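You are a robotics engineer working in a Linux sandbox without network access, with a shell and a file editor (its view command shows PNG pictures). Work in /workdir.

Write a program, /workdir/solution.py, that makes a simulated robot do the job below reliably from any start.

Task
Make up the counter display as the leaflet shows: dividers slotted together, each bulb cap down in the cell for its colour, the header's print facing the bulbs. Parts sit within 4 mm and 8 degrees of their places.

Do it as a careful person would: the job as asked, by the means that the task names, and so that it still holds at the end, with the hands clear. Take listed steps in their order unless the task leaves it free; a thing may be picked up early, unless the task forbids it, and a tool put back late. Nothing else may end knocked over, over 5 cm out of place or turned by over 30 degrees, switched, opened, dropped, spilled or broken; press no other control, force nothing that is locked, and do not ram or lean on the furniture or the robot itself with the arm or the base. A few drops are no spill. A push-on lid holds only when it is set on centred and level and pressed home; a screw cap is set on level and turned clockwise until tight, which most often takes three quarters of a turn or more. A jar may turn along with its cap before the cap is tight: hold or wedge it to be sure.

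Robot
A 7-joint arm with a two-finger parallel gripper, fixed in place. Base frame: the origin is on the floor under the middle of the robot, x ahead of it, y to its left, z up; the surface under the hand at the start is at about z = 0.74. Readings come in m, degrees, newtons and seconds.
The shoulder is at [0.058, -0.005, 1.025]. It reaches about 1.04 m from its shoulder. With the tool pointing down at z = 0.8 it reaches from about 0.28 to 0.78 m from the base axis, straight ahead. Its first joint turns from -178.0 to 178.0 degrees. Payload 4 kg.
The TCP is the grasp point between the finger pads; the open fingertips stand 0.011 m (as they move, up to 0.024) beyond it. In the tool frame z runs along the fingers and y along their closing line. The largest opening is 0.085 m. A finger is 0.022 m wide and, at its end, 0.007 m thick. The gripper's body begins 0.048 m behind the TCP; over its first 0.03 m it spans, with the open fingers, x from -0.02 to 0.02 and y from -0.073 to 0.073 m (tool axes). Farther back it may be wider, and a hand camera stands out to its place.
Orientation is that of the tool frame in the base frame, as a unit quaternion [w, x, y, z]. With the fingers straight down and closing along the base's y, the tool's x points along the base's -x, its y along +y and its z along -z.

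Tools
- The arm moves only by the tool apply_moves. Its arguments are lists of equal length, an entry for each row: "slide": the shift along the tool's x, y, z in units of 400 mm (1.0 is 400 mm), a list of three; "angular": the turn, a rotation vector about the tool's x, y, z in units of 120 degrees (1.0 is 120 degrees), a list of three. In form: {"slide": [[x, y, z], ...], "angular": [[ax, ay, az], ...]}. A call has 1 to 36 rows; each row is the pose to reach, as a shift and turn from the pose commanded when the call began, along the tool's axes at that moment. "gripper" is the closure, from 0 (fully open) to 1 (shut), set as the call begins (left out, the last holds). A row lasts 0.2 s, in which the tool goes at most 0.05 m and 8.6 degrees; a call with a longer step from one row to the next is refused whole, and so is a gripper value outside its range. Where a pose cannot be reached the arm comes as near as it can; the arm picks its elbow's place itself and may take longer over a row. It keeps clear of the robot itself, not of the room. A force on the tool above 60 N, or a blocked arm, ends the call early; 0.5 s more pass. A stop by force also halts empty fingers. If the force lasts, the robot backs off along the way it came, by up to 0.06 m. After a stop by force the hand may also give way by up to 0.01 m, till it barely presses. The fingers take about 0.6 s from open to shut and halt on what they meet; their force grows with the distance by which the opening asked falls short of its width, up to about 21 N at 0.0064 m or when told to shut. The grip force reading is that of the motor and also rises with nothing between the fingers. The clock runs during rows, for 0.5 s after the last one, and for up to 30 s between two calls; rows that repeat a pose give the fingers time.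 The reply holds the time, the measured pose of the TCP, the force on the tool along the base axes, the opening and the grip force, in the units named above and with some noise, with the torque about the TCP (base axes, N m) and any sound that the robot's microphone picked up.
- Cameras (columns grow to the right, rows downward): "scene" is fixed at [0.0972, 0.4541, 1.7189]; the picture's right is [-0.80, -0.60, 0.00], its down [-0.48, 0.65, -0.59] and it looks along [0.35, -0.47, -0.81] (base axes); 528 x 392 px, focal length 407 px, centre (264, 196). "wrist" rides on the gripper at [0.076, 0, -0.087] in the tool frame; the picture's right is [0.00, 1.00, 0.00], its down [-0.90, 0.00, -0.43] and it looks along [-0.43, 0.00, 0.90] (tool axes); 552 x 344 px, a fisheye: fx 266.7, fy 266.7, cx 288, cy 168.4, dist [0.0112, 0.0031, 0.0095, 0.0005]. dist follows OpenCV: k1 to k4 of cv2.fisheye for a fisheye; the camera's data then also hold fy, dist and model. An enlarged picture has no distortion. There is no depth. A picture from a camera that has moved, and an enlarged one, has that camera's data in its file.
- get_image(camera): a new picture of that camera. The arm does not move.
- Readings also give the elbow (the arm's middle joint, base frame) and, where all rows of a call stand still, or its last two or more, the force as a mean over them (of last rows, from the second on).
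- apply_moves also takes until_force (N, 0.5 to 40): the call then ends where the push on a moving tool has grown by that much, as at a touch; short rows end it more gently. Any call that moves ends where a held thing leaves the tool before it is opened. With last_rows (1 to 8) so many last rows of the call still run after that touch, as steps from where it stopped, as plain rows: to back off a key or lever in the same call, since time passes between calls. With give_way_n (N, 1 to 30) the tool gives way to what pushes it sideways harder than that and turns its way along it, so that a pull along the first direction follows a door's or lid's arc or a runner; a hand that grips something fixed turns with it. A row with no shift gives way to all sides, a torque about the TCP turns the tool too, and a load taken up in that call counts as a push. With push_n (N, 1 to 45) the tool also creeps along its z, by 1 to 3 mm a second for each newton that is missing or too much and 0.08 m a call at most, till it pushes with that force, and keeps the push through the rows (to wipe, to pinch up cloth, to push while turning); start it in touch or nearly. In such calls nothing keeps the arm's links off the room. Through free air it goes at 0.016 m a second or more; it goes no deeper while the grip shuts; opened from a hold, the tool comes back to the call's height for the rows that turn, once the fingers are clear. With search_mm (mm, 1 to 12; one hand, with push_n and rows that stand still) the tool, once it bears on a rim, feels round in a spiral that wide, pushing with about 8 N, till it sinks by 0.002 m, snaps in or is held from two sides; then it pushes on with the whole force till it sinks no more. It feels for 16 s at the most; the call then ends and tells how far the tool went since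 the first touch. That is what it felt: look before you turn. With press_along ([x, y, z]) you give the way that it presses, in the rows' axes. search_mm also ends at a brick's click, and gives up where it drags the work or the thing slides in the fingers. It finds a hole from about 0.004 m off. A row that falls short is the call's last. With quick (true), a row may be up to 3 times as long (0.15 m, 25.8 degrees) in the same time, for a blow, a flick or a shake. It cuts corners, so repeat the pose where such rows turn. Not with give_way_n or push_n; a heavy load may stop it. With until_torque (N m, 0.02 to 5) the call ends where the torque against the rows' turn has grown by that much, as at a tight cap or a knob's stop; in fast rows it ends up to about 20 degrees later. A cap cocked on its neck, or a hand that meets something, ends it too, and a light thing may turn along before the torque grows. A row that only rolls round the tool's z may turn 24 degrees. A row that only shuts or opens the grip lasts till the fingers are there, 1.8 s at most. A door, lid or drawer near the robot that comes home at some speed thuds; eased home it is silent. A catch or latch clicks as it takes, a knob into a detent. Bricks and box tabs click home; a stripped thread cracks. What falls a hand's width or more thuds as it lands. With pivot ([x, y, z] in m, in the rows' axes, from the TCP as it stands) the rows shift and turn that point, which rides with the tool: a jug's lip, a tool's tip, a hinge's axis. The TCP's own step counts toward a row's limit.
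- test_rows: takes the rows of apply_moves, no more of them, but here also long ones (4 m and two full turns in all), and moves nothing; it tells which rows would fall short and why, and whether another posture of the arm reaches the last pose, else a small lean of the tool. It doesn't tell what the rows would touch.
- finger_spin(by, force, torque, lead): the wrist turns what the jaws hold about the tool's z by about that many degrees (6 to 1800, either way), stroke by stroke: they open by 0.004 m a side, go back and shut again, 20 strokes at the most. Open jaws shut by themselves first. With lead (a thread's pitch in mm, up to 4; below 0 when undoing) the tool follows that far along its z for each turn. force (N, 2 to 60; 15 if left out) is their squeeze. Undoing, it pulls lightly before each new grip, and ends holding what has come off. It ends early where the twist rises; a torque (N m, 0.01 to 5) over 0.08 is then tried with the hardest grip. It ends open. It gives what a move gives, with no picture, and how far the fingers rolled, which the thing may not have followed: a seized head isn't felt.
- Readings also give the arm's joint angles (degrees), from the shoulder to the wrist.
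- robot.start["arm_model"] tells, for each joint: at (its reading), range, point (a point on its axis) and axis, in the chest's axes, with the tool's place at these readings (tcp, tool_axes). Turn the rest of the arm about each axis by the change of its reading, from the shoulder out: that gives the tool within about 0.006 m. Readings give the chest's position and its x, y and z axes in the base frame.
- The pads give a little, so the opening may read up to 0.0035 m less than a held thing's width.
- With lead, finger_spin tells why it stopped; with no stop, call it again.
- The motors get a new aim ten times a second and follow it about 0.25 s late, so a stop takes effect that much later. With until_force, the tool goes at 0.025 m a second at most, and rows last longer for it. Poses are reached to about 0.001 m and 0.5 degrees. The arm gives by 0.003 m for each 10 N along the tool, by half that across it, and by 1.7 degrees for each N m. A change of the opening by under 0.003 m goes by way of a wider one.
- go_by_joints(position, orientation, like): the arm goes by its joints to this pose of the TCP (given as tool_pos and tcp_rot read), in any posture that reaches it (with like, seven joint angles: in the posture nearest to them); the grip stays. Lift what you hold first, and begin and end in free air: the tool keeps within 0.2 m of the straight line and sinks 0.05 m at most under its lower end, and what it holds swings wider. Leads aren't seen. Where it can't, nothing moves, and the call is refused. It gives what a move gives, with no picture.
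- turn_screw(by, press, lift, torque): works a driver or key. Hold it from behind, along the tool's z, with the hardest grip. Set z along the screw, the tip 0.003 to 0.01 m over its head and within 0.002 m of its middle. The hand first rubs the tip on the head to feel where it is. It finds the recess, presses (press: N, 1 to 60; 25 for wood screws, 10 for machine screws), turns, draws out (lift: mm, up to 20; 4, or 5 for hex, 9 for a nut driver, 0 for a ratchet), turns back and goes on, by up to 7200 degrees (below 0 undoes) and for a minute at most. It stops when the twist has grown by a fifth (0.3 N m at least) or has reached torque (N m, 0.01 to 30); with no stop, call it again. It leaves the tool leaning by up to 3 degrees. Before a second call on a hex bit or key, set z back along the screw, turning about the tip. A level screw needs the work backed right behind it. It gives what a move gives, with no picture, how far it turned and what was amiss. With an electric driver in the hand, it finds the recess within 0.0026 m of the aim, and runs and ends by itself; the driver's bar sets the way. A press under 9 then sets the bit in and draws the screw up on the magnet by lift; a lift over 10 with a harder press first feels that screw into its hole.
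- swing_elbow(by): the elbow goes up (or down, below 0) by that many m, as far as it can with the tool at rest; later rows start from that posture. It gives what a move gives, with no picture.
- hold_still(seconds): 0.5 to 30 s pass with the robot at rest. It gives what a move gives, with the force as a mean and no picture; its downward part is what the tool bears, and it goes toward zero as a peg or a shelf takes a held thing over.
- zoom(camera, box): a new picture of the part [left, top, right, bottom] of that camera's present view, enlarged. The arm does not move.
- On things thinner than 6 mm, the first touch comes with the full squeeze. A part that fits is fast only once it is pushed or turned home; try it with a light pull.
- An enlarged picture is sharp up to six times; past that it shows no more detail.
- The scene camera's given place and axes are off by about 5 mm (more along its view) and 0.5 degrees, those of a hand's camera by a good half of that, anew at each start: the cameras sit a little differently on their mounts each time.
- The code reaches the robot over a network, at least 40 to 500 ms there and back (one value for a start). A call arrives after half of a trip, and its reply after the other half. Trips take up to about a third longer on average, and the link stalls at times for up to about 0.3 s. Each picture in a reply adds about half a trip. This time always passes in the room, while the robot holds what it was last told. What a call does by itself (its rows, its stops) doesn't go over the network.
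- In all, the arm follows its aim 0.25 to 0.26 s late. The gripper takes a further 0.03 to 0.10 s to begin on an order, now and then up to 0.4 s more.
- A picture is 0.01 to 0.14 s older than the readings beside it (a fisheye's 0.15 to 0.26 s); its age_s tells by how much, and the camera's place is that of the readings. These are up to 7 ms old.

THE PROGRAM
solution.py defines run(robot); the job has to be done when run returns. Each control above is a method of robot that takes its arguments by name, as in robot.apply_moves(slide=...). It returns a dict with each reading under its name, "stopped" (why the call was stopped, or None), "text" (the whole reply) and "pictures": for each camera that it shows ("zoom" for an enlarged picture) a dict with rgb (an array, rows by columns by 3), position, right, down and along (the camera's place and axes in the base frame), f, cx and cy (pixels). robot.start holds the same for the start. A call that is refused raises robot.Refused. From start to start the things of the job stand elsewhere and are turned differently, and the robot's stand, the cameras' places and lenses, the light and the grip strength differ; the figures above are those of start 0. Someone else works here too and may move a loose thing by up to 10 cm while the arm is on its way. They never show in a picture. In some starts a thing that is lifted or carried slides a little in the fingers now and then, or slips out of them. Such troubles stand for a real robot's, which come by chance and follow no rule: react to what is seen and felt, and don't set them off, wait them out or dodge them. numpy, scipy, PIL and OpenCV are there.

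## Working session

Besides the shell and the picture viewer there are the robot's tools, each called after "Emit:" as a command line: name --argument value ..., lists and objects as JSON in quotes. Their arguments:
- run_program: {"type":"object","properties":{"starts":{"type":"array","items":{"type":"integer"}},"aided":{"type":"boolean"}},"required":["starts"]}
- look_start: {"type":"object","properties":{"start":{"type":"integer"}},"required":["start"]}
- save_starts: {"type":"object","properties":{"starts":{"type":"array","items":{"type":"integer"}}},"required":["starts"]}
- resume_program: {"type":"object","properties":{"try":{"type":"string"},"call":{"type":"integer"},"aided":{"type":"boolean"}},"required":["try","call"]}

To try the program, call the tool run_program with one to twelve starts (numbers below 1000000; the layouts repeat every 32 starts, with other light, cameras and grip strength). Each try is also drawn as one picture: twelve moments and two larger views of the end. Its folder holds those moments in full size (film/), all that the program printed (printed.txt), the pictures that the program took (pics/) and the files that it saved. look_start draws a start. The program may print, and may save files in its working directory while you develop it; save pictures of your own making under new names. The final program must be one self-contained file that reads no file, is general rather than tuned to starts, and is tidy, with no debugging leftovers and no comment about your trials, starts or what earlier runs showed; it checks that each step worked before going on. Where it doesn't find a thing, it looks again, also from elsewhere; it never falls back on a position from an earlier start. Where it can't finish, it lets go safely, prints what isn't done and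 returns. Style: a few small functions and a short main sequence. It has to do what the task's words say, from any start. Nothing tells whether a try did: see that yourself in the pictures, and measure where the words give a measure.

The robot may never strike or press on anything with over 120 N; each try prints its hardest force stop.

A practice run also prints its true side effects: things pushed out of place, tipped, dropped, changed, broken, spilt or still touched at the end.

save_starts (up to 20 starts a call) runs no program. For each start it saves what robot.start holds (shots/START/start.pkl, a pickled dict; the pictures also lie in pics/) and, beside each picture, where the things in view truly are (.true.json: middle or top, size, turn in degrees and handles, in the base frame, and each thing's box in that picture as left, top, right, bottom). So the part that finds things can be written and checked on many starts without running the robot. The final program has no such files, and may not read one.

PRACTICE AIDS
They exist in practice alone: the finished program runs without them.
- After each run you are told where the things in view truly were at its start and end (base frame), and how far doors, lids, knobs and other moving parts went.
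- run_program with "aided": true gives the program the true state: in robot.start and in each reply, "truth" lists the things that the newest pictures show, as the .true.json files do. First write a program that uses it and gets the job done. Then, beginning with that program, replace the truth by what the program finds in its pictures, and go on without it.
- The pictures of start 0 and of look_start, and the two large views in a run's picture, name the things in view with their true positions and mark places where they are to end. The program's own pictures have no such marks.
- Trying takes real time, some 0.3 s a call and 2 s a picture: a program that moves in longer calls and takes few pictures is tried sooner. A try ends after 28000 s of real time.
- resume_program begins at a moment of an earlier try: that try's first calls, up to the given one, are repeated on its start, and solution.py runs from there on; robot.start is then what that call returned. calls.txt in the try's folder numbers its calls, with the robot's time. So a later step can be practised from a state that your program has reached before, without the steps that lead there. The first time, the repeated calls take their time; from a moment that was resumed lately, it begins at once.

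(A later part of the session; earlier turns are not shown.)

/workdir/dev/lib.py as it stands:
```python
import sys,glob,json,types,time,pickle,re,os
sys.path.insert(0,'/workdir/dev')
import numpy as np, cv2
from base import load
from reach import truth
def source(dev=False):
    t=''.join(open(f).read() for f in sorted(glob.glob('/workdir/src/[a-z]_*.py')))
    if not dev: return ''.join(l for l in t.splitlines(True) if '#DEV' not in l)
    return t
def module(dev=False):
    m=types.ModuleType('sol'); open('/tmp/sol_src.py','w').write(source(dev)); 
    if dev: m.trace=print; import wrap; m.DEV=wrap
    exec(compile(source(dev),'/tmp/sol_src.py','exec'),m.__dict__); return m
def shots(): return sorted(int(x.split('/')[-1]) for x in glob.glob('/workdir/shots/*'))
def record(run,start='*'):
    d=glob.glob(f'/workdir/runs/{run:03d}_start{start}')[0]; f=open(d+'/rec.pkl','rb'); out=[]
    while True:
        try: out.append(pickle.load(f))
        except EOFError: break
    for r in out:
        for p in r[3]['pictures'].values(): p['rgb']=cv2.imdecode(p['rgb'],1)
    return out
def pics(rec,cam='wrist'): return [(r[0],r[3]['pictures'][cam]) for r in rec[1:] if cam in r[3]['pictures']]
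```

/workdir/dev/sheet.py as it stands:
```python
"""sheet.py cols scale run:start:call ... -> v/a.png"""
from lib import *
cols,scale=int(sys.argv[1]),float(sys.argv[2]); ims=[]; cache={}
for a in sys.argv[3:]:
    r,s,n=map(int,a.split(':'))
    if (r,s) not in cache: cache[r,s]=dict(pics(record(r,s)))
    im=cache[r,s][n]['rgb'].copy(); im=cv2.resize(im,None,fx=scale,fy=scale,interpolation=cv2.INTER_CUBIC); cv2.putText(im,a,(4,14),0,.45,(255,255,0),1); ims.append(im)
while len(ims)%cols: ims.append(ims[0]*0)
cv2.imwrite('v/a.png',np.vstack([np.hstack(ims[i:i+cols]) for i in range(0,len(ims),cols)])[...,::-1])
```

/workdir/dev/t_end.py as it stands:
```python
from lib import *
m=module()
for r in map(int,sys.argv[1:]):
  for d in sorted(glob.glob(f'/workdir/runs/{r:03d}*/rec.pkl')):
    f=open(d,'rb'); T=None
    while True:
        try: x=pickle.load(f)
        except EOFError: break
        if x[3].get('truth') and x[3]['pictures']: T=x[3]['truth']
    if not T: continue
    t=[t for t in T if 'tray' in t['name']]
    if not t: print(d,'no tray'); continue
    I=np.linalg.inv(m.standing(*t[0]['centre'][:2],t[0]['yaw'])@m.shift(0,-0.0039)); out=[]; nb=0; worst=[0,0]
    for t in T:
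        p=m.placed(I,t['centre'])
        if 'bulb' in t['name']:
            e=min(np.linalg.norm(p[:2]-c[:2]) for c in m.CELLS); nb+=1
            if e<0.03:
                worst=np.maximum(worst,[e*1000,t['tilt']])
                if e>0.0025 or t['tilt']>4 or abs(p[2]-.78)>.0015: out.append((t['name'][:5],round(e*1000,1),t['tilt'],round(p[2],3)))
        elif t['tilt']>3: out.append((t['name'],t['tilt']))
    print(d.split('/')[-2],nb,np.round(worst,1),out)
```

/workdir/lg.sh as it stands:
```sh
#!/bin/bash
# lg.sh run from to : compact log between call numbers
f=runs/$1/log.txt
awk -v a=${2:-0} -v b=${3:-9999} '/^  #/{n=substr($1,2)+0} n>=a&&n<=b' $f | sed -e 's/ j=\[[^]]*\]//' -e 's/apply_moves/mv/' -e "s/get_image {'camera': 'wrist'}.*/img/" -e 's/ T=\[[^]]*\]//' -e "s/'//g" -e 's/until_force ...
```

Emit:
run_program --starts '[142,143,144,145,146,147,148,149,150,151,152,153]' --aided true

```text
start 142: the program ran to its end; ended at 641 s after 344 calls; force stops 0; side effects: none; picture: runs/048_start142/film.png
truly, at the start (base frame, m): display tray middle [0.382, 0.456, 0.769], turned 45.0 degrees; long divider middle [0.167, 0.706, 0.761], turned -24.0 degrees; long divider middle [0.184, 0.745, 0.761], turned -24.0 degrees; short divider middle [0.116, 0.591, 0.761], turned -24.0 degrees; short divider middle [0.133, 0.63, 0.761], turned -24.0 degrees; short divider middle [0.15, 0.668, 0.761], turned -24.0 degrees; header card middle [0.199, 0.781, 0.823], turned -24.0 degrees; yellow party bulb middle [0.598, 0.312, 0.776], turned 72.0 degrees; blue party bulb middle [0.732, 0.099, 0.776], turned 112.0 degrees; green party bulb middle [0.726, 0.319, 0.776], turned 100.0 degrees; red party bulb middle [0.665, -0.001, 0.776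], turned -103.0 degrees; blue party bulb middle [0.573, 0.169, 0.78], turned -45.0 degrees; green party bulb middle [0.495, 0.058, 0.776], turned -51.0 degrees; red party bulb middle [0.158, 0.42, 0.776], turned -32.0 degrees; yellow party bulb middle [0.23, 0.295, 0.776], turned -20.0 degrees; green party bulb middle [0.407, 0.251, 0.776], turned -44.0 degrees
truly, at the end (base frame, m): display tray middle [0.38, 0.453, 0.769], turned 46.0 degrees; long divider middle [0.362, 0.473, 0.775], turned 45.0 degrees; long divider middle [0.405, 0.428, 0.775], turned -134.0 degrees; short divider middle [0.427, 0.495, 0.775], turned -47.0 degrees; short divider middle [0.383, 0.451, 0.775], turned -46.0 degrees; short divider middle [0.339, 0.407, 0.775], turned -46.0 degrees; header card middle [0.311, 0.521, 0.819], turned 46.0 degrees; yellow party bulb middle [0.448, 0.518, 0.78], turned 103.0 degrees; blue party bulb middle [0.405, 0.386, 0.78], turned 158.0 degrees; green party bulb middle [0.361, 0.429, 0.78], turned 130.0 degrees; red party bulb middle [0.492, 0.474, 0.78], turned -58.0 degrees; blue party bulb middle [0.318, 0.385, 0.78], turned -14.0 degrees; green party bulb middle [0.449, 0.43, 0.78], turned -6.0 degrees; red party bulb middle [0.404, 0.473, 0.78], turned -47.0 degrees; yellow party bulb middle [0.36, 0.517, 0.78], turned -20.0 degrees; green party bulb middle [0.274, 0.429, 0.78], turned -13.0 degrees
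calls 344 real s 567

start 143: the program ran to its end; ended at 644 s after 312 calls; force stops 0; side effects: none; picture: runs/048_start143/film.png
truly, at the start (base frame, m): display tray middle [0.51, -0.04, 0.769], turned -89.0 degrees; long divider middle [0.485, 0.281, 0.761], turned -111.0 degrees; long divider middle [0.524, 0.266, 0.761], turned -111.0 degrees; short divider middle [0.367, 0.327, 0.761], turned -111.0 degrees; short divider middle [0.406, 0.312, 0.761], turned -111.0 degrees; short divider middle [0.446, 0.296, 0.761], turned -111.0 degrees; header card middle [0.561, 0.252, 0.823], turned -111.0 degrees; yellow party bulb middle [0.757, -0.314, 0.776], turned -57.0 degrees; blue party bulb middle [0.617, -0.232, 0.776], turned -172.0 degrees; green party bulb middle [0.586, -0.563, 0.776], turned -107.0 degrees; red party bulb middle [0.537, -0.262, 0.78], turned -90.0 degrees; blue party bulb middle [0.298, -0.386, 0.776], turned 29.0 degrees; green party bulb middle [0.306, -0.516, 0.776], turned -142.0 degrees; red party bulb middle [0.357, -0.023, 0.776], turned 162.0 degrees; yellow party bulb middle [0.325, -0.256, 0.776], turned 9.0 degrees; green party bulb middle [0.657, -0.419, 0.776], turned 35.0 degrees
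truly, at the end (base frame, m): display tray middle [0.513, -0.041, 0.769], turned -89.0 degrees; long divider middle [0.54, -0.039, 0.775], turned -89.0 degrees; long divider middle [0.478, -0.042, 0.775], turned 91.0 degrees; short divider middle [0.51, -0.103, 0.775], turned -178.0 degrees; short divider middle [0.51, -0.041, 0.775], turned -177.0 degrees; short divider middle [0.507, 0.021, 0.775], turned -178.0 degrees; header card middle [0.609, -0.039, 0.819], turned -89.0 degrees; yellow party bulb middle [0.445, 0.05, 0.78], turned -26.0 degrees; blue party bulb middle [0.573, -0.132, 0.78], turned -155.0 degrees; green party bulb middle [0.447, -0.073, 0.78], turned -46.0 degrees; red party bulb middle [0.51, -0.072, 0.78], turned -74.0 degrees; blue party bulb middle [0.508, 0.052, 0.78], turned 90.0 degrees; green party bulb middle [0.509, -0.01, 0.78], turned -81.0 degrees; red party bulb middle [0.571, -0.008, 0.78], turned 163.0 degrees; yellow party bulb middle [0.572, -0.07, 0.78], turned 40.0 degrees; green party bulb middle [0.57, 0.054, 0.78], turned 82.0 degrees
calls 312 real s 533

start 144: the program ran to its end; ended at 687 s after 352 calls; force stops 0; side effects: none; picture: runs/048_start144/film.png
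truly, at the start (base frame, m): display tray middle [0.251, 0.424, 0.769], turned -124.0 degrees; long divider middle [0.073, 0.684, 0.761], turned -34.0 degrees; long divider middle [0.096, 0.719, 0.761], turned -34.0 degrees; short divider middle [0.003, 0.579, 0.761], turned -34.0 degrees; short divider middle [0.026, 0.614, 0.761], turned -34.0 degrees; short divider middle [0.049, 0.649, 0.761], turned -34.0 degrees; header card middle [0.118, 0.752, 0.823], turned -34.0 degrees; yellow party bulb middle [0.374, 0.597, 0.776], turned 148.0 degrees; blue party bulb middle [0.466, 0.076, 0.776], turned 56.0 degrees; green party bulb middle [0.756, 0.342, 0.776], turned 29.0 degrees; red party bulb middle [0.611, 0.449, 0.776], turned 127.0 degrees; blue party bulb middle [0.473, 0.484, 0.776], turned 26.0 degrees; green party bulb middle [0.647, 0.062, 0.776], turned -73.0 degrees; red party bulb middle [0.654, 0.363, 0.776], turned -101.0 degrees; yellow party bulb middle [0.494, 0.248, 0.78], turned -45.0 degrees; green party bulb middle [0.551, -0.002, 0.776], turned 31.0 degrees
truly, at the end (base frame, m): display tray middle [0.251, 0.424, 0.769], turned -124.0 degrees; long divider middle [0.274, 0.408, 0.775], turned -124.0 degrees; long divider middle [0.223, 0.443, 0.775], turned -125.0 degrees; short divider middle [0.213, 0.375, 0.775], turned -34.0 degrees; short divider middle [0.249, 0.426, 0.775], turned -34.0 degrees; short divider middle [0.284, 0.477, 0.775], turned -34.0 degrees; header card middle [0.331, 0.37, 0.819], turned -124.0 degrees; yellow party bulb middle [0.282, 0.365, 0.78], turned 143.0 degrees; blue party bulb middle [0.215, 0.486, 0.78], turned 112.0 degrees; green party bulb middle [0.352, 0.468, 0.78], turned 40.0 degrees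; red party bulb middle [0.231, 0.4, 0.78], turned 168.0 degrees; blue party bulb middle [0.247, 0.314, 0.78], turned 36.0 degrees; green party bulb middle [0.179, 0.435, 0.78], turned -2.0 degrees; red party bulb middle [0.144, 0.384, 0.78], turned -60.0 degrees; yellow party bulb middle [0.195, 0.348, 0.78], turned -19.0 degrees; green party bulb middle [0.266, 0.452, 0.78], turned 102.0 degrees
calls 352 real s 558

start 145: the program ran to its end; ended at 715 s after 368 calls; force stops 0; side effects: none; picture: runs/048_start145/film.png
truly, at the start (base frame, m): display tray middle [0.478, -0.05, 0.769], turned -90.0 degrees; long divider middle [0.431, 0.294, 0.761], turned -76.0 degrees; long divider middle [0.471, 0.304, 0.761], turned -76.0 degrees; short divider middle [0.308, 0.263, 0.761], turned -76.0 degrees; short divider middle [0.349, 0.273, 0.761], turned -76.0 degrees; short divider middle [0.39, 0.283, 0.761], turned -76.0 degrees; header card middle [0.51, 0.314, 0.823], turned -76.0 degrees; yellow party bulb middle [0.581, -0.393, 0.776], turned -35.0 degrees; blue party bulb middle [0.734, -0.344, 0.776], turned 83.0 degrees; green party bulb middle [0.419, -0.53, 0.776], turned -112.0 degrees; red party bulb middle [0.318, -0.343, 0.776], turned 62.0 degrees; blue party bulb middle [0.312, -0.193, 0.776], turned 93.0 degrees; green party bulb middle [0.589, -0.525, 0.776], turned -12.0 degrees; red party bulb middle [0.62, -0.114, 0.776], turned 172.0 degrees; yellow party bulb middle [0.629, -0.291, 0.776], turned -125.0 degrees; green party bulb middle [0.413, -0.448, 0.78], turned -90.0 degrees
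truly, at the end (base frame, m): display tray middle [0.478, -0.05, 0.769], turned -90.0 degrees; long divider middle [0.505, -0.05, 0.775], turned -90.0 degrees; long divider middle [0.444, -0.049, 0.775], turned -90.0 degrees; short divider middle [0.475, -0.111, 0.775], turned 179.0 degrees; short divider middle [0.475, -0.05, 0.775], turned 179.0 degrees; short divider middle [0.475, 0.012, 0.775], turned 179.0 degrees; header card middle [0.573, -0.048, 0.819], turned -90.0 degrees; yellow party bulb middle [0.412, 0.044, 0.78], turned -5.0 degrees; blue party bulb middle [0.475, 0.043, 0.78], turned 84.0 degrees; green party bulb middle [0.475, -0.019, 0.78], turned -67.0 degrees; red party bulb middle [0.475, -0.081, 0.78], turned 107.0 degrees; blue party bulb middle [0.536, -0.143, 0.78], turned 78.0 degrees; green party bulb middle [0.413, -0.081, 0.78], turned 33.0 degrees; red party bulb middle [0.413, -0.143, 0.78], turned -173.0 degrees; yellow party bulb middle [0.475, -0.143, 0.78], turned -110.0 degrees; green party bulb middle [0.537, 0.043, 0.78], turned -45.0 degrees
calls 368 real s 589

start 146: the program ran to its end; ended at 723 s after 382 calls; force stops 0; side effects: none; picture: runs/048_start146/film.png
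truly, at the start (base frame, m): display tray middle [0.439, 0.421, 0.769], turned 46.0 degrees; long divider middle [0.217, 0.582, 0.761], turned -41.0 degrees; long divider middle [0.244, 0.613, 0.761], turned -41.0 degrees; short divider middle [0.135, 0.486, 0.761], turned -41.0 degrees; short divider middle [0.162, 0.518, 0.761], turned -41.0 degrees; short divider middle [0.19, 0.55, 0.761], turned -41.0 degrees; header card middle [0.27, 0.643, 0.823], turned -41.0 degrees; yellow party bulb middle [0.676, 0.061, 0.776], turned -101.0 degrees; blue party bulb middle [0.657, 0.378, 0.776], turned 124.0 degrees; green party bulb middle [0.587, 0.028, 0.776], turned -109.0 degrees; red party bulb middle [0.239, 0.297, 0.776], turned -70.0 degrees; blue party bulb middle [0.573, 0.169, 0.78], turned -45.0 degrees; green party bulb middle [0.489, 0.048, 0.776], turned -83.0 degrees; red party bulb middle [0.431, 0.115, 0.776], turned 98.0 degrees; yellow party bulb middle [0.306, 0.254, 0.776], turned 79.0 degrees; green party bulb middle [0.354, 0.198, 0.776], turned -139.0 degrees
truly, at the end (base frame, m): display tray middle [0.431, 0.423, 0.769], turned 47.0 degrees; long divider middle [0.411, 0.441, 0.775], turned -133.0 degrees; long divider middle [0.456, 0.399, 0.775], turned -133.0 degrees; short divider middle [0.476, 0.465, 0.775], turned -43.0 degrees; short divider middle [0.434, 0.42, 0.775], turned -43.0 degrees; short divider middle [0.392, 0.374, 0.775], turned -43.0 degrees; header card middle [0.27, 0.642, 0.823], turned -41.0 degrees; yellow party bulb middle [0.416, 0.31, 0.78], turned -69.0 degrees; blue party bulb middle [0.451, 0.531, 0.78], turned 142.0 degrees; green party bulb middle [0.501, 0.401, 0.78], turned -78.0 degrees; red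 party bulb middle [0.366, 0.44, 0.78], turned -88.0 degrees; blue party bulb middle [0.459, 0.356, 0.78], turned -28.0 degrees; green party bulb middle [0.412, 0.397, 0.78], turned -51.0 degrees; red party bulb middle [0.543, 0.447, 0.78], turned 114.0 degrees; yellow party bulb middle [0.41, 0.485, 0.78], turned 81.0 degrees; green party bulb middle [0.324, 0.397, 0.781], turned -111.0 degrees
Not finished: a bulb does not stand upright in its cell. Not in place: 1 x header
calls 382 real s 610

start 147: the program ran to its end; ended at 628 s after 324 calls; force stops 0; side effects: none; picture: runs/048_start147/film.png
truly, at the start (base frame, m): display tray middle [0.439, 0.102, 0.769], turned 179.0 degrees; long divider middle [0.425, 0.401, 0.761], turned -75.0 degrees; long divider middle [0.465, 0.412, 0.761], turned -75.0 degrees; short divider middle [0.303, 0.368, 0.761], turned -75.0 degrees; short divider middle [0.344, 0.379, 0.761], turned -75.0 degrees; short divider middle [0.384, 0.39, 0.761], turned -75.0 degrees; header card middle [0.504, 0.422, 0.823], turned -75.0 degrees; yellow party bulb middle [0.258, 0.025, 0.776], turned 117.0 degrees; blue party bulb middle [0.532, -0.156, 0.776], turned -105.0 degrees; green party bulb middle [0.593, -0.294, 0.776], turned 100.0 degrees; red party bulb middle [0.646, -0.176, 0.776], turned 56.0 degrees; blue party bulb middle [0.284, -0.077, 0.776], turned -19.0 degrees; green party bulb middle [0.494, -0.431, 0.776], turned -9.0 degrees; red party bulb middle [0.373, -0.065, 0.776], turned 71.0 degrees; yellow party bulb middle [0.502, -0.066, 0.776], turned 111.0 degrees; green party bulb middle [0.401, -0.483, 0.776], turned 0.0 degrees
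truly, at the end (base frame, m): display tray middle [0.439, 0.102, 0.769], turned 179.0 degrees; long divider middle [0.439, 0.075, 0.775], turned 179.0 degrees; long divider middle [0.44, 0.136, 0.775], turned 179.0 degrees; short divider middle [0.377, 0.106, 0.775], turned -91.0 degrees; short divider middle [0.44, 0.106, 0.775], turned -91.0 degrees; short divider middle [0.501, 0.105, 0.775], turned -91.0 degrees; header card middle [0.437, 0.006, 0.819], turned 179.0 degrees; yellow party bulb middle [0.346, 0.106, 0.78], turned 176.0 degrees; blue party bulb middle [0.532, 0.104, 0.78], turned -75.0 degrees; green party bulb middle [0.532, 0.043, 0.78], turned 130.0 degrees; red party bulb middle [0.409, 0.106, 0.78], turned 86.0 degrees; blue party bulb middle [0.345, 0.044, 0.78], turned 10.0 degrees; green party bulb middle [0.471, 0.106, 0.78], turned 50.0 degrees; red party bulb middle [0.469, 0.043, 0.78], turned 100.0 degrees; yellow party bulb middle [0.407, 0.044, 0.78], turned 125.0 degrees; green party bulb middle [0.409, 0.169, 0.78], turned 75.0 degrees
calls 324 real s 543

start 148: the program ran to its end; ended at 650 s after 319 calls; force stops 0; side effects: none; picture: runs/048_start148/film.png
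truly, at the start (base frame, m): display tray middle [0.407, 0.144, 0.769], turned 175.0 degrees; long divider middle [0.477, 0.449, 0.761], turned -87.0 degrees; long divider middle [0.519, 0.451, 0.761], turned -87.0 degrees; short divider middle [0.351, 0.443, 0.761], turned -87.0 degrees; short divider middle [0.393, 0.445, 0.761], turned -87.0 degrees; short divider middle [0.435, 0.447, 0.761], turned -87.0 degrees; header card middle [0.558, 0.452, 0.823], turned -87.0 degrees; yellow party bulb middle [0.627, 0.022, 0.776], turned 85.0 degrees; blue party bulb middle [0.36, -0.409, 0.776], turned -107.0 degrees; green party bulb middle [0.44, -0.398, 0.776], turned -21.0 degrees; red party bulb middle [0.616, 0.141, 0.776], turned 158.0 degrees; blue party bulb middle [0.42, -0.009, 0.776], turned 78.0 degrees; green party bulb middle [0.689, -0.234, 0.776], turned 46.0 degrees; red party bulb middle [0.309, -0.059, 0.776], turned 58.0 degrees; yellow party bulb middle [0.475, -0.174, 0.78], turned -90.0 degrees; green party bulb middle [0.306, -0.3, 0.776], turned 43.0 degrees
truly, at the end (base frame, m): display tray middle [0.407, 0.144, 0.769], turned 175.0 degrees; long divider middle [0.404, 0.116, 0.775], turned 175.0 degrees; long divider middle [0.409, 0.179, 0.775], turned 175.0 degrees; short divider middle [0.345, 0.152, 0.775], turned -96.0 degrees; short divider middle [0.406, 0.148, 0.775], turned -95.0 degrees; short divider middle [0.468, 0.142, 0.775], turned -96.0 degrees; header card middle [0.401, 0.048, 0.819], turned 175.0 degrees; yellow party bulb middle [0.315, 0.155, 0.78], turned 126.0 degrees; blue party bulb middle [0.443, 0.206, 0.78], turned -21.0 degrees; green party bulb middle [0.381, 0.211, 0.78], turned 65.0 degrees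; red party bulb middle [0.433, 0.083, 0.78], turned 169.0 degrees; blue party bulb middle [0.309, 0.093, 0.78], turned 118.0 degrees; green party bulb middle [0.494, 0.078, 0.78], turned 102.0 degrees; red party bulb middle [0.376, 0.15, 0.78], turned 113.0 degrees; yellow party bulb middle [0.505, 0.202, 0.78], turned -34.0 degrees; green party bulb middle [0.438, 0.145, 0.78], turned 129.0 degrees
calls 319 real s 531

start 149: the program ran to its end; ended at 729 s after 345 calls; force stops 0; side effects: none; picture: runs/048_start149/film.png
truly, at the start (base frame, m): display tray middle [0.413, 0.106, 0.769], turned 3.0 degrees; long divider middle [0.439, 0.435, 0.761], turned -89.0 degrees; long divider middle [0.481, 0.436, 0.761], turned -89.0 degrees; short divider middle [0.313, 0.433, 0.761], turned -89.0 degrees; short divider middle [0.355, 0.434, 0.761], turned -89.0 degrees; short divider middle [0.397, 0.434, 0.761], turned -89.0 degrees; header card middle [0.52, 0.437, 0.823], turned -89.0 degrees; yellow party bulb middle [0.655, -0.015, 0.776], turned -122.0 degrees; blue party bulb middle [0.63, -0.1, 0.776], turned -169.0 degrees; green party bulb middle [0.313, -0.263, 0.776], turned 20.0 degrees; red party bulb middle [0.512, -0.408, 0.776], turned -86.0 degrees; blue party bulb middle [0.315, -0.361, 0.776], turned -83.0 degrees; green party bulb middle [0.715, -0.254, 0.776], turned 108.0 degrees; red party bulb middle [0.622, 0.108, 0.776], turned -143.0 degrees; yellow party bulb middle [0.625, -0.315, 0.776], turned 34.0 degrees; green party bulb middle [0.555, -0.052, 0.776], turned 95.0 degrees
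truly, at the end (base frame, m): display tray middle [0.412, 0.106, 0.769], turned 3.0 degrees; long divider middle [0.41, 0.133, 0.775], turned -176.0 degrees; long divider middle [0.413, 0.072, 0.775], turned -177.0 degrees; short divider middle [0.473, 0.107, 0.775], turned -87.0 degrees; short divider middle [0.412, 0.103, 0.775], turned -87.0 degrees; short divider middle [0.35, 0.099, 0.775], turned -87.0 degrees; header card middle [0.408, 0.201, 0.819], turned 3.0 degrees; yellow party bulb middle [0.506, 0.107, 0.78], turned -103.0 degrees; blue party bulb middle [0.502, 0.17, 0.78], turned -106.0 degrees; green party bulb middle [0.381, 0.1, 0.78], turned 99.0 degrees; red party bulb middle [0.443, 0.104, 0.78], turned -7.0 degrees; blue party bulb middle [0.384, 0.038, 0.78], turned -5.0 degrees; green party bulb middle [0.447, 0.042, 0.78], turned 156.0 degrees; red party bulb middle [0.378, 0.162, 0.78], turned -95.0 degrees; yellow party bulb middle [0.323, 0.035, 0.78], turned 98.0 degrees; green party bulb middle [0.316, 0.159, 0.78], turned 176.0 degrees
calls 345 real s 599

start 150: the program ran to its end; ended at 669 s after 335 calls; force stops 0; side effects: none; picture: runs/048_start150/film.png
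truly, at the start (base frame, m): display tray middle [0.43, -0.037, 0.769], turned 7.0 degrees; long divider middle [0.612, 0.304, 0.761], turned -79.0 degrees; long divider middle [0.654, 0.312, 0.761], turned -79.0 degrees; short divider middle [0.489, 0.28, 0.761], turned -79.0 degrees; short divider middle [0.53, 0.288, 0.761], turned -79.0 degrees; short divider middle [0.571, 0.296, 0.761], turned -79.0 degrees; header card middle [0.693, 0.32, 0.823], turned -79.0 degrees; yellow party bulb middle [0.314, -0.452, 0.776], turned 70.0 degrees; blue party bulb middle [0.64, 0.075, 0.776], turned 147.0 degrees; green party bulb middle [0.549, -0.516, 0.776], turned 118.0 degrees; red party bulb middle [0.658, -0.255, 0.776], turned -159.0 degrees; blue party bulb middle [0.669, -0.099, 0.776], turned -108.0 degrees; green party bulb middle [0.475, -0.398, 0.78], turned -90.0 degrees; red party bulb middle [0.589, -0.388, 0.776], turned -9.0 degrees; yellow party bulb middle [0.314, -0.291, 0.776], turned 113.0 degrees; green party bulb middle [0.413, -0.398, 0.78], turned -90.0 degrees
truly, at the end (base frame, m): display tray middle [0.432, -0.036, 0.769], turned 7.0 degrees; long divider middle [0.429, -0.009, 0.775], turned -173.0 degrees; long divider middle [0.437, -0.07, 0.775], turned -173.0 degrees; short divider middle [0.494, -0.032, 0.775], turned -83.0 degrees; short divider middle [0.433, -0.04, 0.775], turned -83.0 degrees; short divider middle [0.371, -0.047, 0.775], turned -83.0 degrees; header card middle [0.42, 0.054, 0.819], turned 7.0 degrees; yellow party bulb middle [0.524, -0.029, 0.78], turned 137.0 degrees; blue party bulb middle [0.34, -0.051, 0.78], turned 123.0 degrees; green party bulb middle [0.47, -0.098, 0.78], turned 155.0 degrees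; red party bulb middle [0.394, 0.018, 0.78], turned -107.0 degrees; blue party bulb middle [0.409, -0.106, 0.78], turned -101.0 degrees; green party bulb middle [0.402, -0.044, 0.78], turned -53.0 degrees; red party bulb middle [0.532, -0.091, 0.78], turned 13.0 degrees; yellow party bulb middle [0.455, 0.025, 0.78], turned -180.0 degrees; green party bulb middle [0.332, 0.011, 0.78], turned -53.0 degrees
calls 335 real s 552

start 151: the program ran to its end; ended at 685 s after 360 calls; force stops 0; side effects: none; picture: runs/048_start151/film.png
truly, at the start (base frame, m): display tray middle [0.419, 0.126, 0.769], turned 90.0 degrees; long divider middle [0.562, 0.423, 0.761], turned -98.0 degrees; long divider middle [0.604, 0.417, 0.761], turned -98.0 degrees; short divider middle [0.437, 0.44, 0.761], turned -98.0 degrees; short divider middle [0.479, 0.434, 0.761], turned -98.0 degrees; short divider middle [0.52, 0.429, 0.761], turned -98.0 degrees; header card middle [0.643, 0.412, 0.823], turned -98.0 degrees; yellow party bulb middle [0.621, -0.147, 0.776], turned 7.0 degrees; blue party bulb middle [0.306, -0.217, 0.776], turned -64.0 degrees; green party bulb middle [0.665, -0.065, 0.776], turned -108.0 degrees; red party bulb middle [0.574, 0.035, 0.776], turned -57.0 degrees; blue party bulb middle [0.44, -0.055, 0.776], turned 128.0 degrees; green party bulb middle [0.413, -0.4, 0.776], turned 166.0 degrees; red party bulb middle [0.546, -0.375, 0.776], turned 3.0 degrees; yellow party bulb middle [0.619, -0.223, 0.776], turned 66.0 degrees; green party bulb middle [0.413, -0.298, 0.78], turned -90.0 degrees
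truly, at the end (base frame, m): display tray middle [0.418, 0.127, 0.769], turned 90.0 degrees; long divider middle [0.391, 0.127, 0.775], turned -90.0 degrees; long divider middle [0.453, 0.127, 0.775], turned -90.0 degrees; short divider middle [0.421, 0.189, 0.775], turned -179.0 degrees; short divider middle [0.421, 0.127, 0.775], turned 180.0 degrees; short divider middle [0.422, 0.065, 0.775], turned -179.0 degrees; header card middle [0.323, 0.128, 0.819], turned 90.0 degrees; yellow party bulb middle [0.421, 0.22, 0.78], turned 52.0 degrees; blue party bulb middle [0.484, 0.096, 0.78], turned -18.0 degrees; green party bulb middle [0.36, 0.032, 0.78], turned -107.0 degrees; red party bulb middle [0.36, 0.095, 0.78], turned -57.0 degrees; blue party bulb middle [0.358, 0.22, 0.78], turned 159.0 degrees; green party bulb middle [0.483, 0.159, 0.78], turned -134.0 degrees; red party bulb middle [0.483, 0.22, 0.78], turned 63.0 degrees; yellow party bulb middle [0.359, 0.157, 0.78], turned 112.0 degrees; green party bulb middle [0.422, 0.095, 0.78], turned -45.0 degrees
calls 360 real s 571

start 152: the program ran to its end; ended at 632 s after 307 calls; force stops 0; side effects: none; picture: runs/048_start152/film.png
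truly, at the start (base frame, m): display tray middle [0.303, 0.515, 0.769], turned -45.0 degrees; long divider middle [0.045, 0.735, 0.761], turned -30.0 degrees; long divider middle [0.066, 0.772, 0.761], turned -30.0 degrees; short divider middle [-0.018, 0.626, 0.761], turned -30.0 degrees; short divider middle [0.003, 0.663, 0.761], turned -30.0 degrees; short divider middle [0.024, 0.699, 0.761], turned -30.0 degrees; header card middle [0.086, 0.806, 0.823], turned -30.0 degrees; yellow party bulb middle [0.715, 0.411, 0.776], turned 109.0 degrees; blue party bulb middle [0.381, 0.238, 0.776], turned -25.0 degrees; green party bulb middle [0.53, 0.572, 0.776], turned 18.0 degrees; red party bulb middle [0.626, 0.275, 0.78], turned -49.0 degrees; blue party bulb middle [0.62, 0.446, 0.776], turned -131.0 degrees; green party bulb middle [0.562, 0.492, 0.776], turned -38.0 degrees; red party bulb middle [0.447, 0.153, 0.776], turned -166.0 degrees; yellow party bulb middle [0.159, 0.441, 0.776], turned 141.0 degrees; green party bulb middle [0.677, 0.33, 0.776], turned 124.0 degrees
truly, at the end (base frame, m): display tray middle [0.304, 0.516, 0.769], turned -45.0 degrees; long divider middle [0.324, 0.535, 0.775], turned -45.0 degrees; long divider middle [0.28, 0.492, 0.775], turned -45.0 degrees; short divider middle [0.346, 0.47, 0.775], turned -137.0 degrees; short divider middle [0.302, 0.513, 0.775], turned -136.0 degrees; short divider middle [0.258, 0.557, 0.775], turned -136.0 degrees; header card middle [0.371, 0.584, 0.819], turned -45.0 degrees; yellow party bulb middle [0.192, 0.535, 0.78], turned 140.0 degrees; blue party bulb middle [0.236, 0.579, 0.78], turned -9.0 degrees; green party bulb middle [0.279, 0.624, 0.78], turned 49.0 degrees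; red party bulb middle [0.324, 0.492, 0.78], turned -18.0 degrees; blue party bulb middle [0.236, 0.492, 0.78], turned -100.0 degrees; green party bulb middle [0.28, 0.536, 0.78], turned -23.0 degrees; red party bulb middle [0.323, 0.58, 0.78], turned -135.0 degrees; yellow party bulb middle [0.368, 0.536, 0.78], turned 126.0 degrees; green party bulb middle [0.28, 0.449, 0.78], turned 154.0 degrees
calls 307 real s 516

start 153: the program ran to its end; ended at 628 s after 313 calls; force stops 0; side effects: none; picture: runs/048_start153/film.png
truly, at the start (base frame, m): display tray middle [0.273, 0.333, 0.769], turned -54.0 degrees; long divider middle [0.108, 0.668, 0.761], turned -56.0 degrees; long divider middle [0.143, 0.692, 0.761], turned -56.0 degrees; short divider middle [0.004, 0.597, 0.761], turned -56.0 degrees; short divider middle [0.039, 0.621, 0.761], turned -56.0 degrees; short divider middle [0.074, 0.644, 0.761], turned -56.0 degrees; header card middle [0.176, 0.714, 0.823], turned -56.0 degrees; yellow party bulb middle [0.486, 0.374, 0.776], turned 72.0 degrees; blue party bulb middle [0.649, 0.382, 0.776], turned -99.0 degrees; green party bulb middle [0.661, 0.169, 0.78], turned -45.0 degrees; red party bulb middle [0.53, 0.301, 0.78], turned -45.0 degrees; blue party bulb middle [0.396, 0.476, 0.776], turned 0.0 degrees; green party bulb middle [0.724, 0.311, 0.776], turned -116.0 degrees; red party bulb middle [0.69, 0.073, 0.776], turned 32.0 degrees; yellow party bulb middle [0.539, 0.435, 0.776], turned -76.0 degrees; green party bulb middle [0.567, -0.036, 0.776], turned 132.0 degrees
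truly, at the end (base frame, m): display tray middle [0.274, 0.334, 0.769], turned -54.0 degrees; long divider middle [0.297, 0.349, 0.775], turned -54.0 degrees; long divider middle [0.246, 0.312, 0.775], turned -54.0 degrees; short divider middle [0.308, 0.281, 0.775], turned -145.0 degrees; short divider middle [0.272, 0.331, 0.775], turned -144.0 degrees; short divider middle [0.235, 0.381, 0.775], turned -144.0 degrees; header card middle [0.353, 0.389, 0.819], turned -54.0 degrees; yellow party bulb middle [0.34, 0.344, 0.78], turned 79.0 degrees; blue party bulb middle [0.216, 0.407, 0.78], turned -62.0 degrees; green party bulb middle [0.254, 0.357, 0.78], turned 6.0 degrees; red party bulb middle [0.29, 0.307, 0.78], turned -24.0 degrees; blue party bulb middle [0.377, 0.292, 0.78], turned -9.0 degrees; green party bulb middle [0.24, 0.27, 0.78], turned -80.0 degrees; red party bulb middle [0.276, 0.22, 0.78], turned 68.0 degrees; yellow party bulb middle [0.327, 0.257, 0.78], turned -70.0 degrees; green party bulb middle [0.266, 0.444, 0.78], turned -146.0 degrees
calls 313 real s 520
```

```bash
cd /workdir && python dev/t_end.py 48; grep -n "leans\|straighten" runs/048_start146/log.txt | cut -c1-150;  grep -c straighten runs/048_*/log.txt; python dev/ev.py 48 | sed -e 's/#[0-9]* short 1[012]; //g' -e 's/#[0-9]* pressed 0 [0-9]*; //g' | cut -c1-600
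```

```text
048_start142 9 [2.6 0. ] [('green', np.float64(2.6), 0, np.float64(0.78))]
048_start143 9 [1.1 0. ] [('short divider', 4)]
048_start144 9 [1.4 0. ] []
048_start145 9 [1. 0.] []
048_start146 9 [2.6 8. ] [('green', np.float64(2.6), 8, np.float64(0.781))]
048_start147 9 [1.5 0. ] [('long divider', 4)]
048_start148 9 [1.6 0. ] []
048_start149 9 [1.1 0. ] []
048_start150 9 [1. 0.] []
048_start151 9 [2. 0.] []
048_start152 9 [1.7 0. ] [('long divider', 4)]
048_start153 9 [1.6 0. ] [('short divider', 4)]
291:   leans [0.7, 1.0, 0.3, 0.2]
413:   leans [0.6, 0.7, 0.2, 0.4, 0.4, 0.2, 0.1, 0.3]
545:   leans [8.1, 8.8, 8.6, 8.2, 8.1, 8.1, 8.2, 8.6, 8.8, 8.9, 8.9, 9.0]
546:NOTE straighten 11 [ 6.8 -6.   0. ]
564:   leans [0.3, 0.3, 0.2, 0.5, 0.5, 0.7, 0.7, 0.3, 0.5, 0.3, 0.4, 5.3]
565:NOTE straighten 11 [-2.5  4.7  0. ]
583:   leans [8.6, 9.4, 9.0, 8.2, 9.0, 8.7, 8.4, 8.5, 9.3, 9.2, 9.2, 9.2]
584:NOTE straighten 1 [ 6.8 -6.5  0. ]
602:   leans [0.2, 7.3, 0.3, 0.3, 0.2, 0.6, 0.5, 0.1, 0.4, 0.4, 0.3, 0.4]
603:NOTE straighten 1 [-5.4  4.9  0. ]
621:   leans [10.7, 9.7, 8.6, 8.1, 8.8, 8.7, 7.9, 8.5, 8.9, 8.9, 8.5, 8.5]
622:NOTE straighten 0 [ 4.1 -9.9  0. ]
640:   leans [3.9, 9.9, 9.4, 8.7, 9.3, 8.9, 8.5, 9.2, 9.8, 9.3, 9.2, 9.4]
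641:NOTE straighten 1 [ 7.5 -6.4  0. ]
659:   leans [4.8, 6.7, 0.3, 0.2, 0.2, 0.2, 0.5, 0.2, 0.6, 0.1, 0.2, 0.4]
660:NOTE straighten 1 [-1.9  6.4  0. ]
runs/048_start142/log.txt:0
runs/048_start143/log.txt:0
runs/048_start144/log.txt:0
runs/048_start145/log.txt:0
runs/048_start146/log.txt:7
runs/048_start147/log.txt:0
runs/048_start148/log.txt:0
runs/048_start149/log.txt:0
runs/048_start150/log.txt:0
runs/048_start151/log.txt:0
runs/048_start152/log.txt:0
runs/048_start153/log.txt:0
048_start142 (18 puts): #40 slid divider [-1.   0.7  3.1] tilt 2; #171 slid bulb [ 0.3 -0.7 -4.3] tilt 0; #189 slid bulb [ 1.  -1.8 -4.7] tilt 2; #305 SLIP p=[0.2023, 0.7791, 0.9354]; #305 card slipped; #316 notray; #316 slid header [3.2 0.6 3.2] tilt 0; #320 notray; #320 slid header [2.7 0.7 3.1] tilt 0; #329 header sidestep -1.0; #344 header print 0.72164637
048_start143 (18 puts): #57 short 7; #180 slid bulb [ 0.9  1.4 -6.3] tilt 1; #230 slid bulb [ 1.4  1.9 -8.7] tilt 3; #312 header print 0.7096058
048_start144 (18 puts): #214 free spot (np.float64(0.05371906118274536), array([0.4083, 0.3728, 0.74  ])) 0.055999994; #216 free spot (np.float64(0.0800296944580785), array([ 0.5789, -0.0317,  0.74  ])) 0.083999984; #243 lying bulb at [ 0.558 -0.032  0.762] cap toward 2; #246 untangle [26.3, 44.7, 47.5, 133.8, -128.7, 43.2, -52.3]; #268 notray; #327 slid header [-2.9  0.3  1.5] tilt 0; #338 header sidestep -1.0; #352 header print 0.5323153
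048_start145 (18 puts): #87 SLIP p=[0.3442, 0.2497, 0.9696]; #87 card slipped; #93 strip 0.89 [0.272 0.254 0.743] top toward 15 slope 1.0; #96 edge grip off [0.0009 0.0018 0.0006]; #100 slid divider [ -2.9  -0.6 -10.8] tilt 89; #105 strip 0.86 [ 0.464 -0.091  0.791] top toward -87 slope 1.1; #160 lying bulb at [ 0.332 -0.041  0.762] cap toward -110; #213 slid bulb [ 0.9 -0.7 -0.3] tilt 3; #279 slid bulb [ 1.2  0.8 -3.3] tilt 1; #355 header sidestep -1.0; #368 header print 0.6416423
048_start146 (17 puts): #207 short 9; #208 pressed 0 -1; #298 straighten 11 [ 6.8 -6.   0. ]; #310 straighten 11 [-2.5  4.7  0. ]; #322 straighten 1 [ 6.8 -6.5  0. ]; #334 straighten 1 [-5.4  4.9  0. ]; #346 straighten 0 [ 4.1 -9.9  0. ]; #358 straighten 1 [ 7.5 -6.4  0. ]; #370 straighten 1 [-1.9  6.4  0. ]
048_start147 (18 puts): #324 header print 0.5560118
048_start148 (18 puts): #0 untangle [119.9, -44.1, 80.9, 91.9, 43.6, 94.9, 142.1]; #29 slid divider [-0.1  0.5  2.3] tilt 3; #90 slid divider [-0.5 -0.1  2.7] tilt 2; #249 slid bulb [ 0.4  1.4 -6.4] tilt 1; #306 header sidestep -1.0; #319 header print 0.5621449
048_start149 (18 puts): #24 slid divider [-0.5 -0.7  3.1] tilt 2; #102 free spot (np.float64(0.050241693070241844), array([ 0.5874, -0.0248,  0.74  ])) 0.055999994; #104 free spot (np.float64(0.03365309785140551), array([ 0.4616, -0.3719,  0.74  ])) 0.044999998; #106 free spot (np.float64(0.04629618765403473), array([0.6287, 0.2266, 0.74  ])) 0.089999996; #137 slid bulb [ 0.4 -0.2 -4.9] tilt 0; #218 slid bulb [-0.2  0.9 -4.8] tilt 1; #345 header print 0.59798545
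048_start150 (18 puts): #24 slid divider [-2.7 -0.9 -0.9] tilt 0; #43 short 15; #273 short 13; #321 header sidestep -1.0; #335 header print 0.44207948
048_start151 (18 puts): #84 SLIP p=[0.4567, 0.3712, 0.9695]; #84 card slipped; #99 slid divider [-0.6  0.6 -9.1] tilt 1; #246 lying bulb at [0.62  0.189 0.762] cap toward -106; #258 free spot (np.float64(0.08048212735624766), array([0.3348, 0.3634, 0.74  ])) 0.08196899; #268 lying bulb at [0.335 0.363 0.762] cap toward -71; #305 slid bulb [ 0.3  1.1 -4.8] tilt 2; #360 header print 0.26371625
048_start152 (18 puts): #25 short 4; #54 slid divider [ 1.3 -0.3  4.6] tilt 4; #56 short 4; #102 short 4; #219 slid bulb [ 0.4  0.3 -5.4] tilt 2; #271 short 9; #307 header print 0.68630147
048_start153 (18 puts): #242 short 13; #313 header print 0.7439483
```

```bash
cd /workdir && grep -n -B3 "leans" runs/048_start146/log.txt | grep "tray fit\|leans" | cut -c1-150; ./lg.sh 048_start150 312 335 170; python dev/sheet.py 2 1 48:146:298 48:146:310 48:150:335 48:151:360
```

```text
290-   tray fit [ 0.0006 -0.0121  1.1505] [19. 17. 24. 24. 95.] [19. 17. 24. 24. 95.]
291:   leans [0.7, 1.0, 0.3, 0.2]
412-   tray fit [ 0.0003 -0.0126  0.9963] [19. 16. 24. 24. 47.] [19. 16. 24. 24. 47.]
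413:   leans [0.6, 0.7, 0.2, 0.4, 0.4, 0.2, 0.1, 0.3]
544-   tray fit [-0.0004 -0.004   0.9559] [ 4. 15.  0. 23.] [12. 16.  0. 24.]
545:   leans [8.1, 8.8, 8.6, 8.2, 8.1, 8.1, 8.2, 8.6, 8.8, 8.9, 8.9, 9.0]
563-   tray fit [ 0.0017 -0.0102  1.4038] [19. 14.  0. 24.] [19. 14.  0. 24.]
564:   leans [0.3, 0.3, 0.2, 0.5, 0.5, 0.7, 0.7, 0.3, 0.5, 0.3, 0.4, 5.3]
582-   tray fit [-0.0006 -0.0039  0.8339] [ 6. 15.  0. 23.] [13. 16.  0. 24.]
583:   leans [8.6, 9.4, 9.0, 8.2, 9.0, 8.7, 8.4, 8.5, 9.3, 9.2, 9.2, 9.2]
601-   tray fit [-0.0011 -0.0115 -0.8545] [18. 16.  0. 24.] [18. 16.  0. 24.]
602:   leans [0.2, 7.3, 0.3, 0.3, 0.2, 0.6, 0.5, 0.1, 0.4, 0.4, 0.3, 0.4]
620-   tray fit [-0.0003 -0.005   0.9035] [ 8. 21.  0. 20.] [18. 22.  0. 21.]
621:   leans [10.7, 9.7, 8.6, 8.1, 8.8, 8.7, 7.9, 8.5, 8.9, 8.9, 8.5, 8.5]
639-   tray fit [-0.     -0.003   0.9193] [ 7. 16.  0. 23.] [12. 17.  0. 24.]
640:   leans [3.9, 9.9, 9.4, 8.7, 9.3, 8.9, 8.5, 9.2, 9.8, 9.3, 9.2, 9.4]
658-   tray fit [-0.0004 -0.0125 -1.0646] [18. 16.  0. 24.] [18. 16.  0. 24.]
659:   leans [4.8, 6.7, 0.3, 0.2, 0.2, 0.2, 0.5, 0.2, 0.6, 0.1, 0.2, 0.4]
  #312 mv {uf: 2.5, rows: 8} t=635.4 p=[0.42, 0.0527, 0.9526] F=[0.2, 0.4, 0.1] w=0.0025 g=36.6  
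  #313 mv {rows: 2} t=636.6 p=[0.4201, 0.0508, 0.9523] F=[-0.4, -0.3, 0.3] w=0.0025 g=36.5  
  #314 mv {rows: 7} t=638.7 p=[0.4195, 0.0591, 0.953] F=[-0.7, -0.3, -0.3] w=0.0025 g=36.5  
  #315 mv {rows: 3} t=640.1 p=[0.4198, 0.0592, 0.9517] F=[-0.4, 0.1, -0.5] w=0.0025 g=37.0  
   header at [-0.1  2.6 47.4] [-0.4  0.1 -0.5] -0.06
  #316 mv {rows: 3} t=641.5 p=[0.4199, 0.0589, 0.9494] F=[-0.2, -0.2, -0.6] w=0.0025 g=37.7  
   header at [-0.   2.3 45.1] [-0.2 -0.2 -0.6] 0.01
  #317 mv {rows: 3} t=642.9 p=[0.4202, 0.0589, 0.9468] F=[0.3, 0.8, -1.3] w=0.0025 g=36.9  
   header at [ 0.3  2.3 42.5] [ 0.3  0.8 -1.3] 0.09
  #318 mv {rows: 3} t=644.2 p=[0.4197, 0.0591, 0.9458] F=[0.4, -1.0, -0.1] w=0.0025 g=37.3  
   header at [-0.2  2.5 41.5] [ 0.4 -1.  -0.1] 0.03
  #319 mv {rows: 3} t=645.6 p=[0.4197, 0.0591, 0.9433] F=[0.2, -0.4, -1.1] w=0.0025 g=37.2  
   header at [-0.2  2.5 39. ] [ 0.2 -0.4 -1.1] 0.02
  #320 mv {rows: 3} t=647.0 p=[0.4197, 0.0591, 0.9408] F=[0.3, -0.9, -0.4] w=0.0025 g=36.9  
   header at [-0.2  2.5 36.5] [ 0.3 -0.9 -0.4] 0.04
  #321 mv {rows: 3} t=648.4 p=[0.4191, 0.0593, 0.9396] F=[-1.7, -1.4, 2.9] w=0.0025 g=36.9  
   header at [-0.8  2.8 35.3] [-1.7 -1.4  2.9] -0.46
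NOTE header sidestep -1.0
  #322 mv {rows: 3} t=649.7 p=[0.4159, 0.0588, 0.9425] F=[-0.1, -0.6, -1.8] w=0.0025 g=36.7  
  #323 mv {rows: 3} t=651.1 p=[0.4163, 0.0589, 0.9409] F=[0.5, 0.8, 0.1] w=0.0025 g=36.4  
   header at [-3.6  2.7 36.6] [0.5 0.8 0.1] 0.1
  #324 mv {rows: 3} t=652.5 p=[0.416, 0.0584, 0.9386] F=[0.4, -0.1, -0.2] w=0.0025 g=36.8  
   header at [-4.   2.3 34.3] [ 0.4 -0.1 -0.2] 0.05
  #325 mv {rows: 3} t=653.9 p=[0.4163, 0.0585, 0.9371] F=[0.6, -0.5, -0.9] w=0.0025 g=37.0  
   header at [-3.6  2.4 32.8] [ 0.6 -0.5 -0.9] 0.06
  #326 mv {rows: 3} t=655.2 p=[0.4164, 0.0584, 0.9348] F=[-0.9, -0.6, 0.0] w=0.0025 g=37.1  
   header at [-3.6  2.2 30.5] [-0.9 -0.6  0. ] -0.18
  #327 mv {rows: 3} t=656.6 p=[0.4159, 0.0587, 0.9326] F=[-0.3, -0.4, -0.4] w=0.0025 g=36.5  
   header at [-4.   2.6 28.3] [-0.3 -0.4 -0.4] -0.06
  #328 mv {rows: 3} t=658.0 p=[0.4158, 0.0588, 0.9305] F=[-0.5, -0.5, -0.6] w=0.0025 g=37.2  
   header at [-4.1  2.7 26.2] [-0.5 -0.5 -0.6] -0.12
  #329 mv {rows: 3} t=659.4 p=[0.4159, 0.0584, 0.9284] F=[-0.2, 1.2, -0.7] w=0.0025 g=36.8  
   header at [-4.   2.3 24.1] [-0.2  1.2 -0.7] -0.01
  #330 mv {rows: 3} t=660.8 p=[0.416, 0.0584, 0.9262] F=[0.8, -1.0, -0.9] w=0.0025 g=37.1  
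   header at [-4.   2.3 21.9] [ 0.8 -1.  -0.9] 0.05
  #331 mv {uf: 4.0, rows: 6} t=662.9 p=[0.4165, 0.0579, 0.9052] F=[0.0, -0.8, -0.2] w=0.0025 g=36.7 stopped in row 6: force; the commanded pose now lies on the rows line,
   short of seat 0.0009282764078537564
  #332 mv {gripper: 0.847, rows: 1} t=664.0 p=[0.4164, 0.0579, 0.9053] F=[0.9, 0.1, -0.2] w=0.0131 g=0.2  
  #333 mv {rows: 5} t=665.8 p=[0.4162, 0.0585, 0.9555] F=[-0.7, 0.7, 0.2] w=0.0131 g=0.1  
  #334 mv {rows: 8} t=668.2 p=[0.433, -0.1026, 1.0301] F=[0.1, -0.4, 0.8] w=0.0131 g=0.1  
  #335 img
NOTE header print 0.44207948
```

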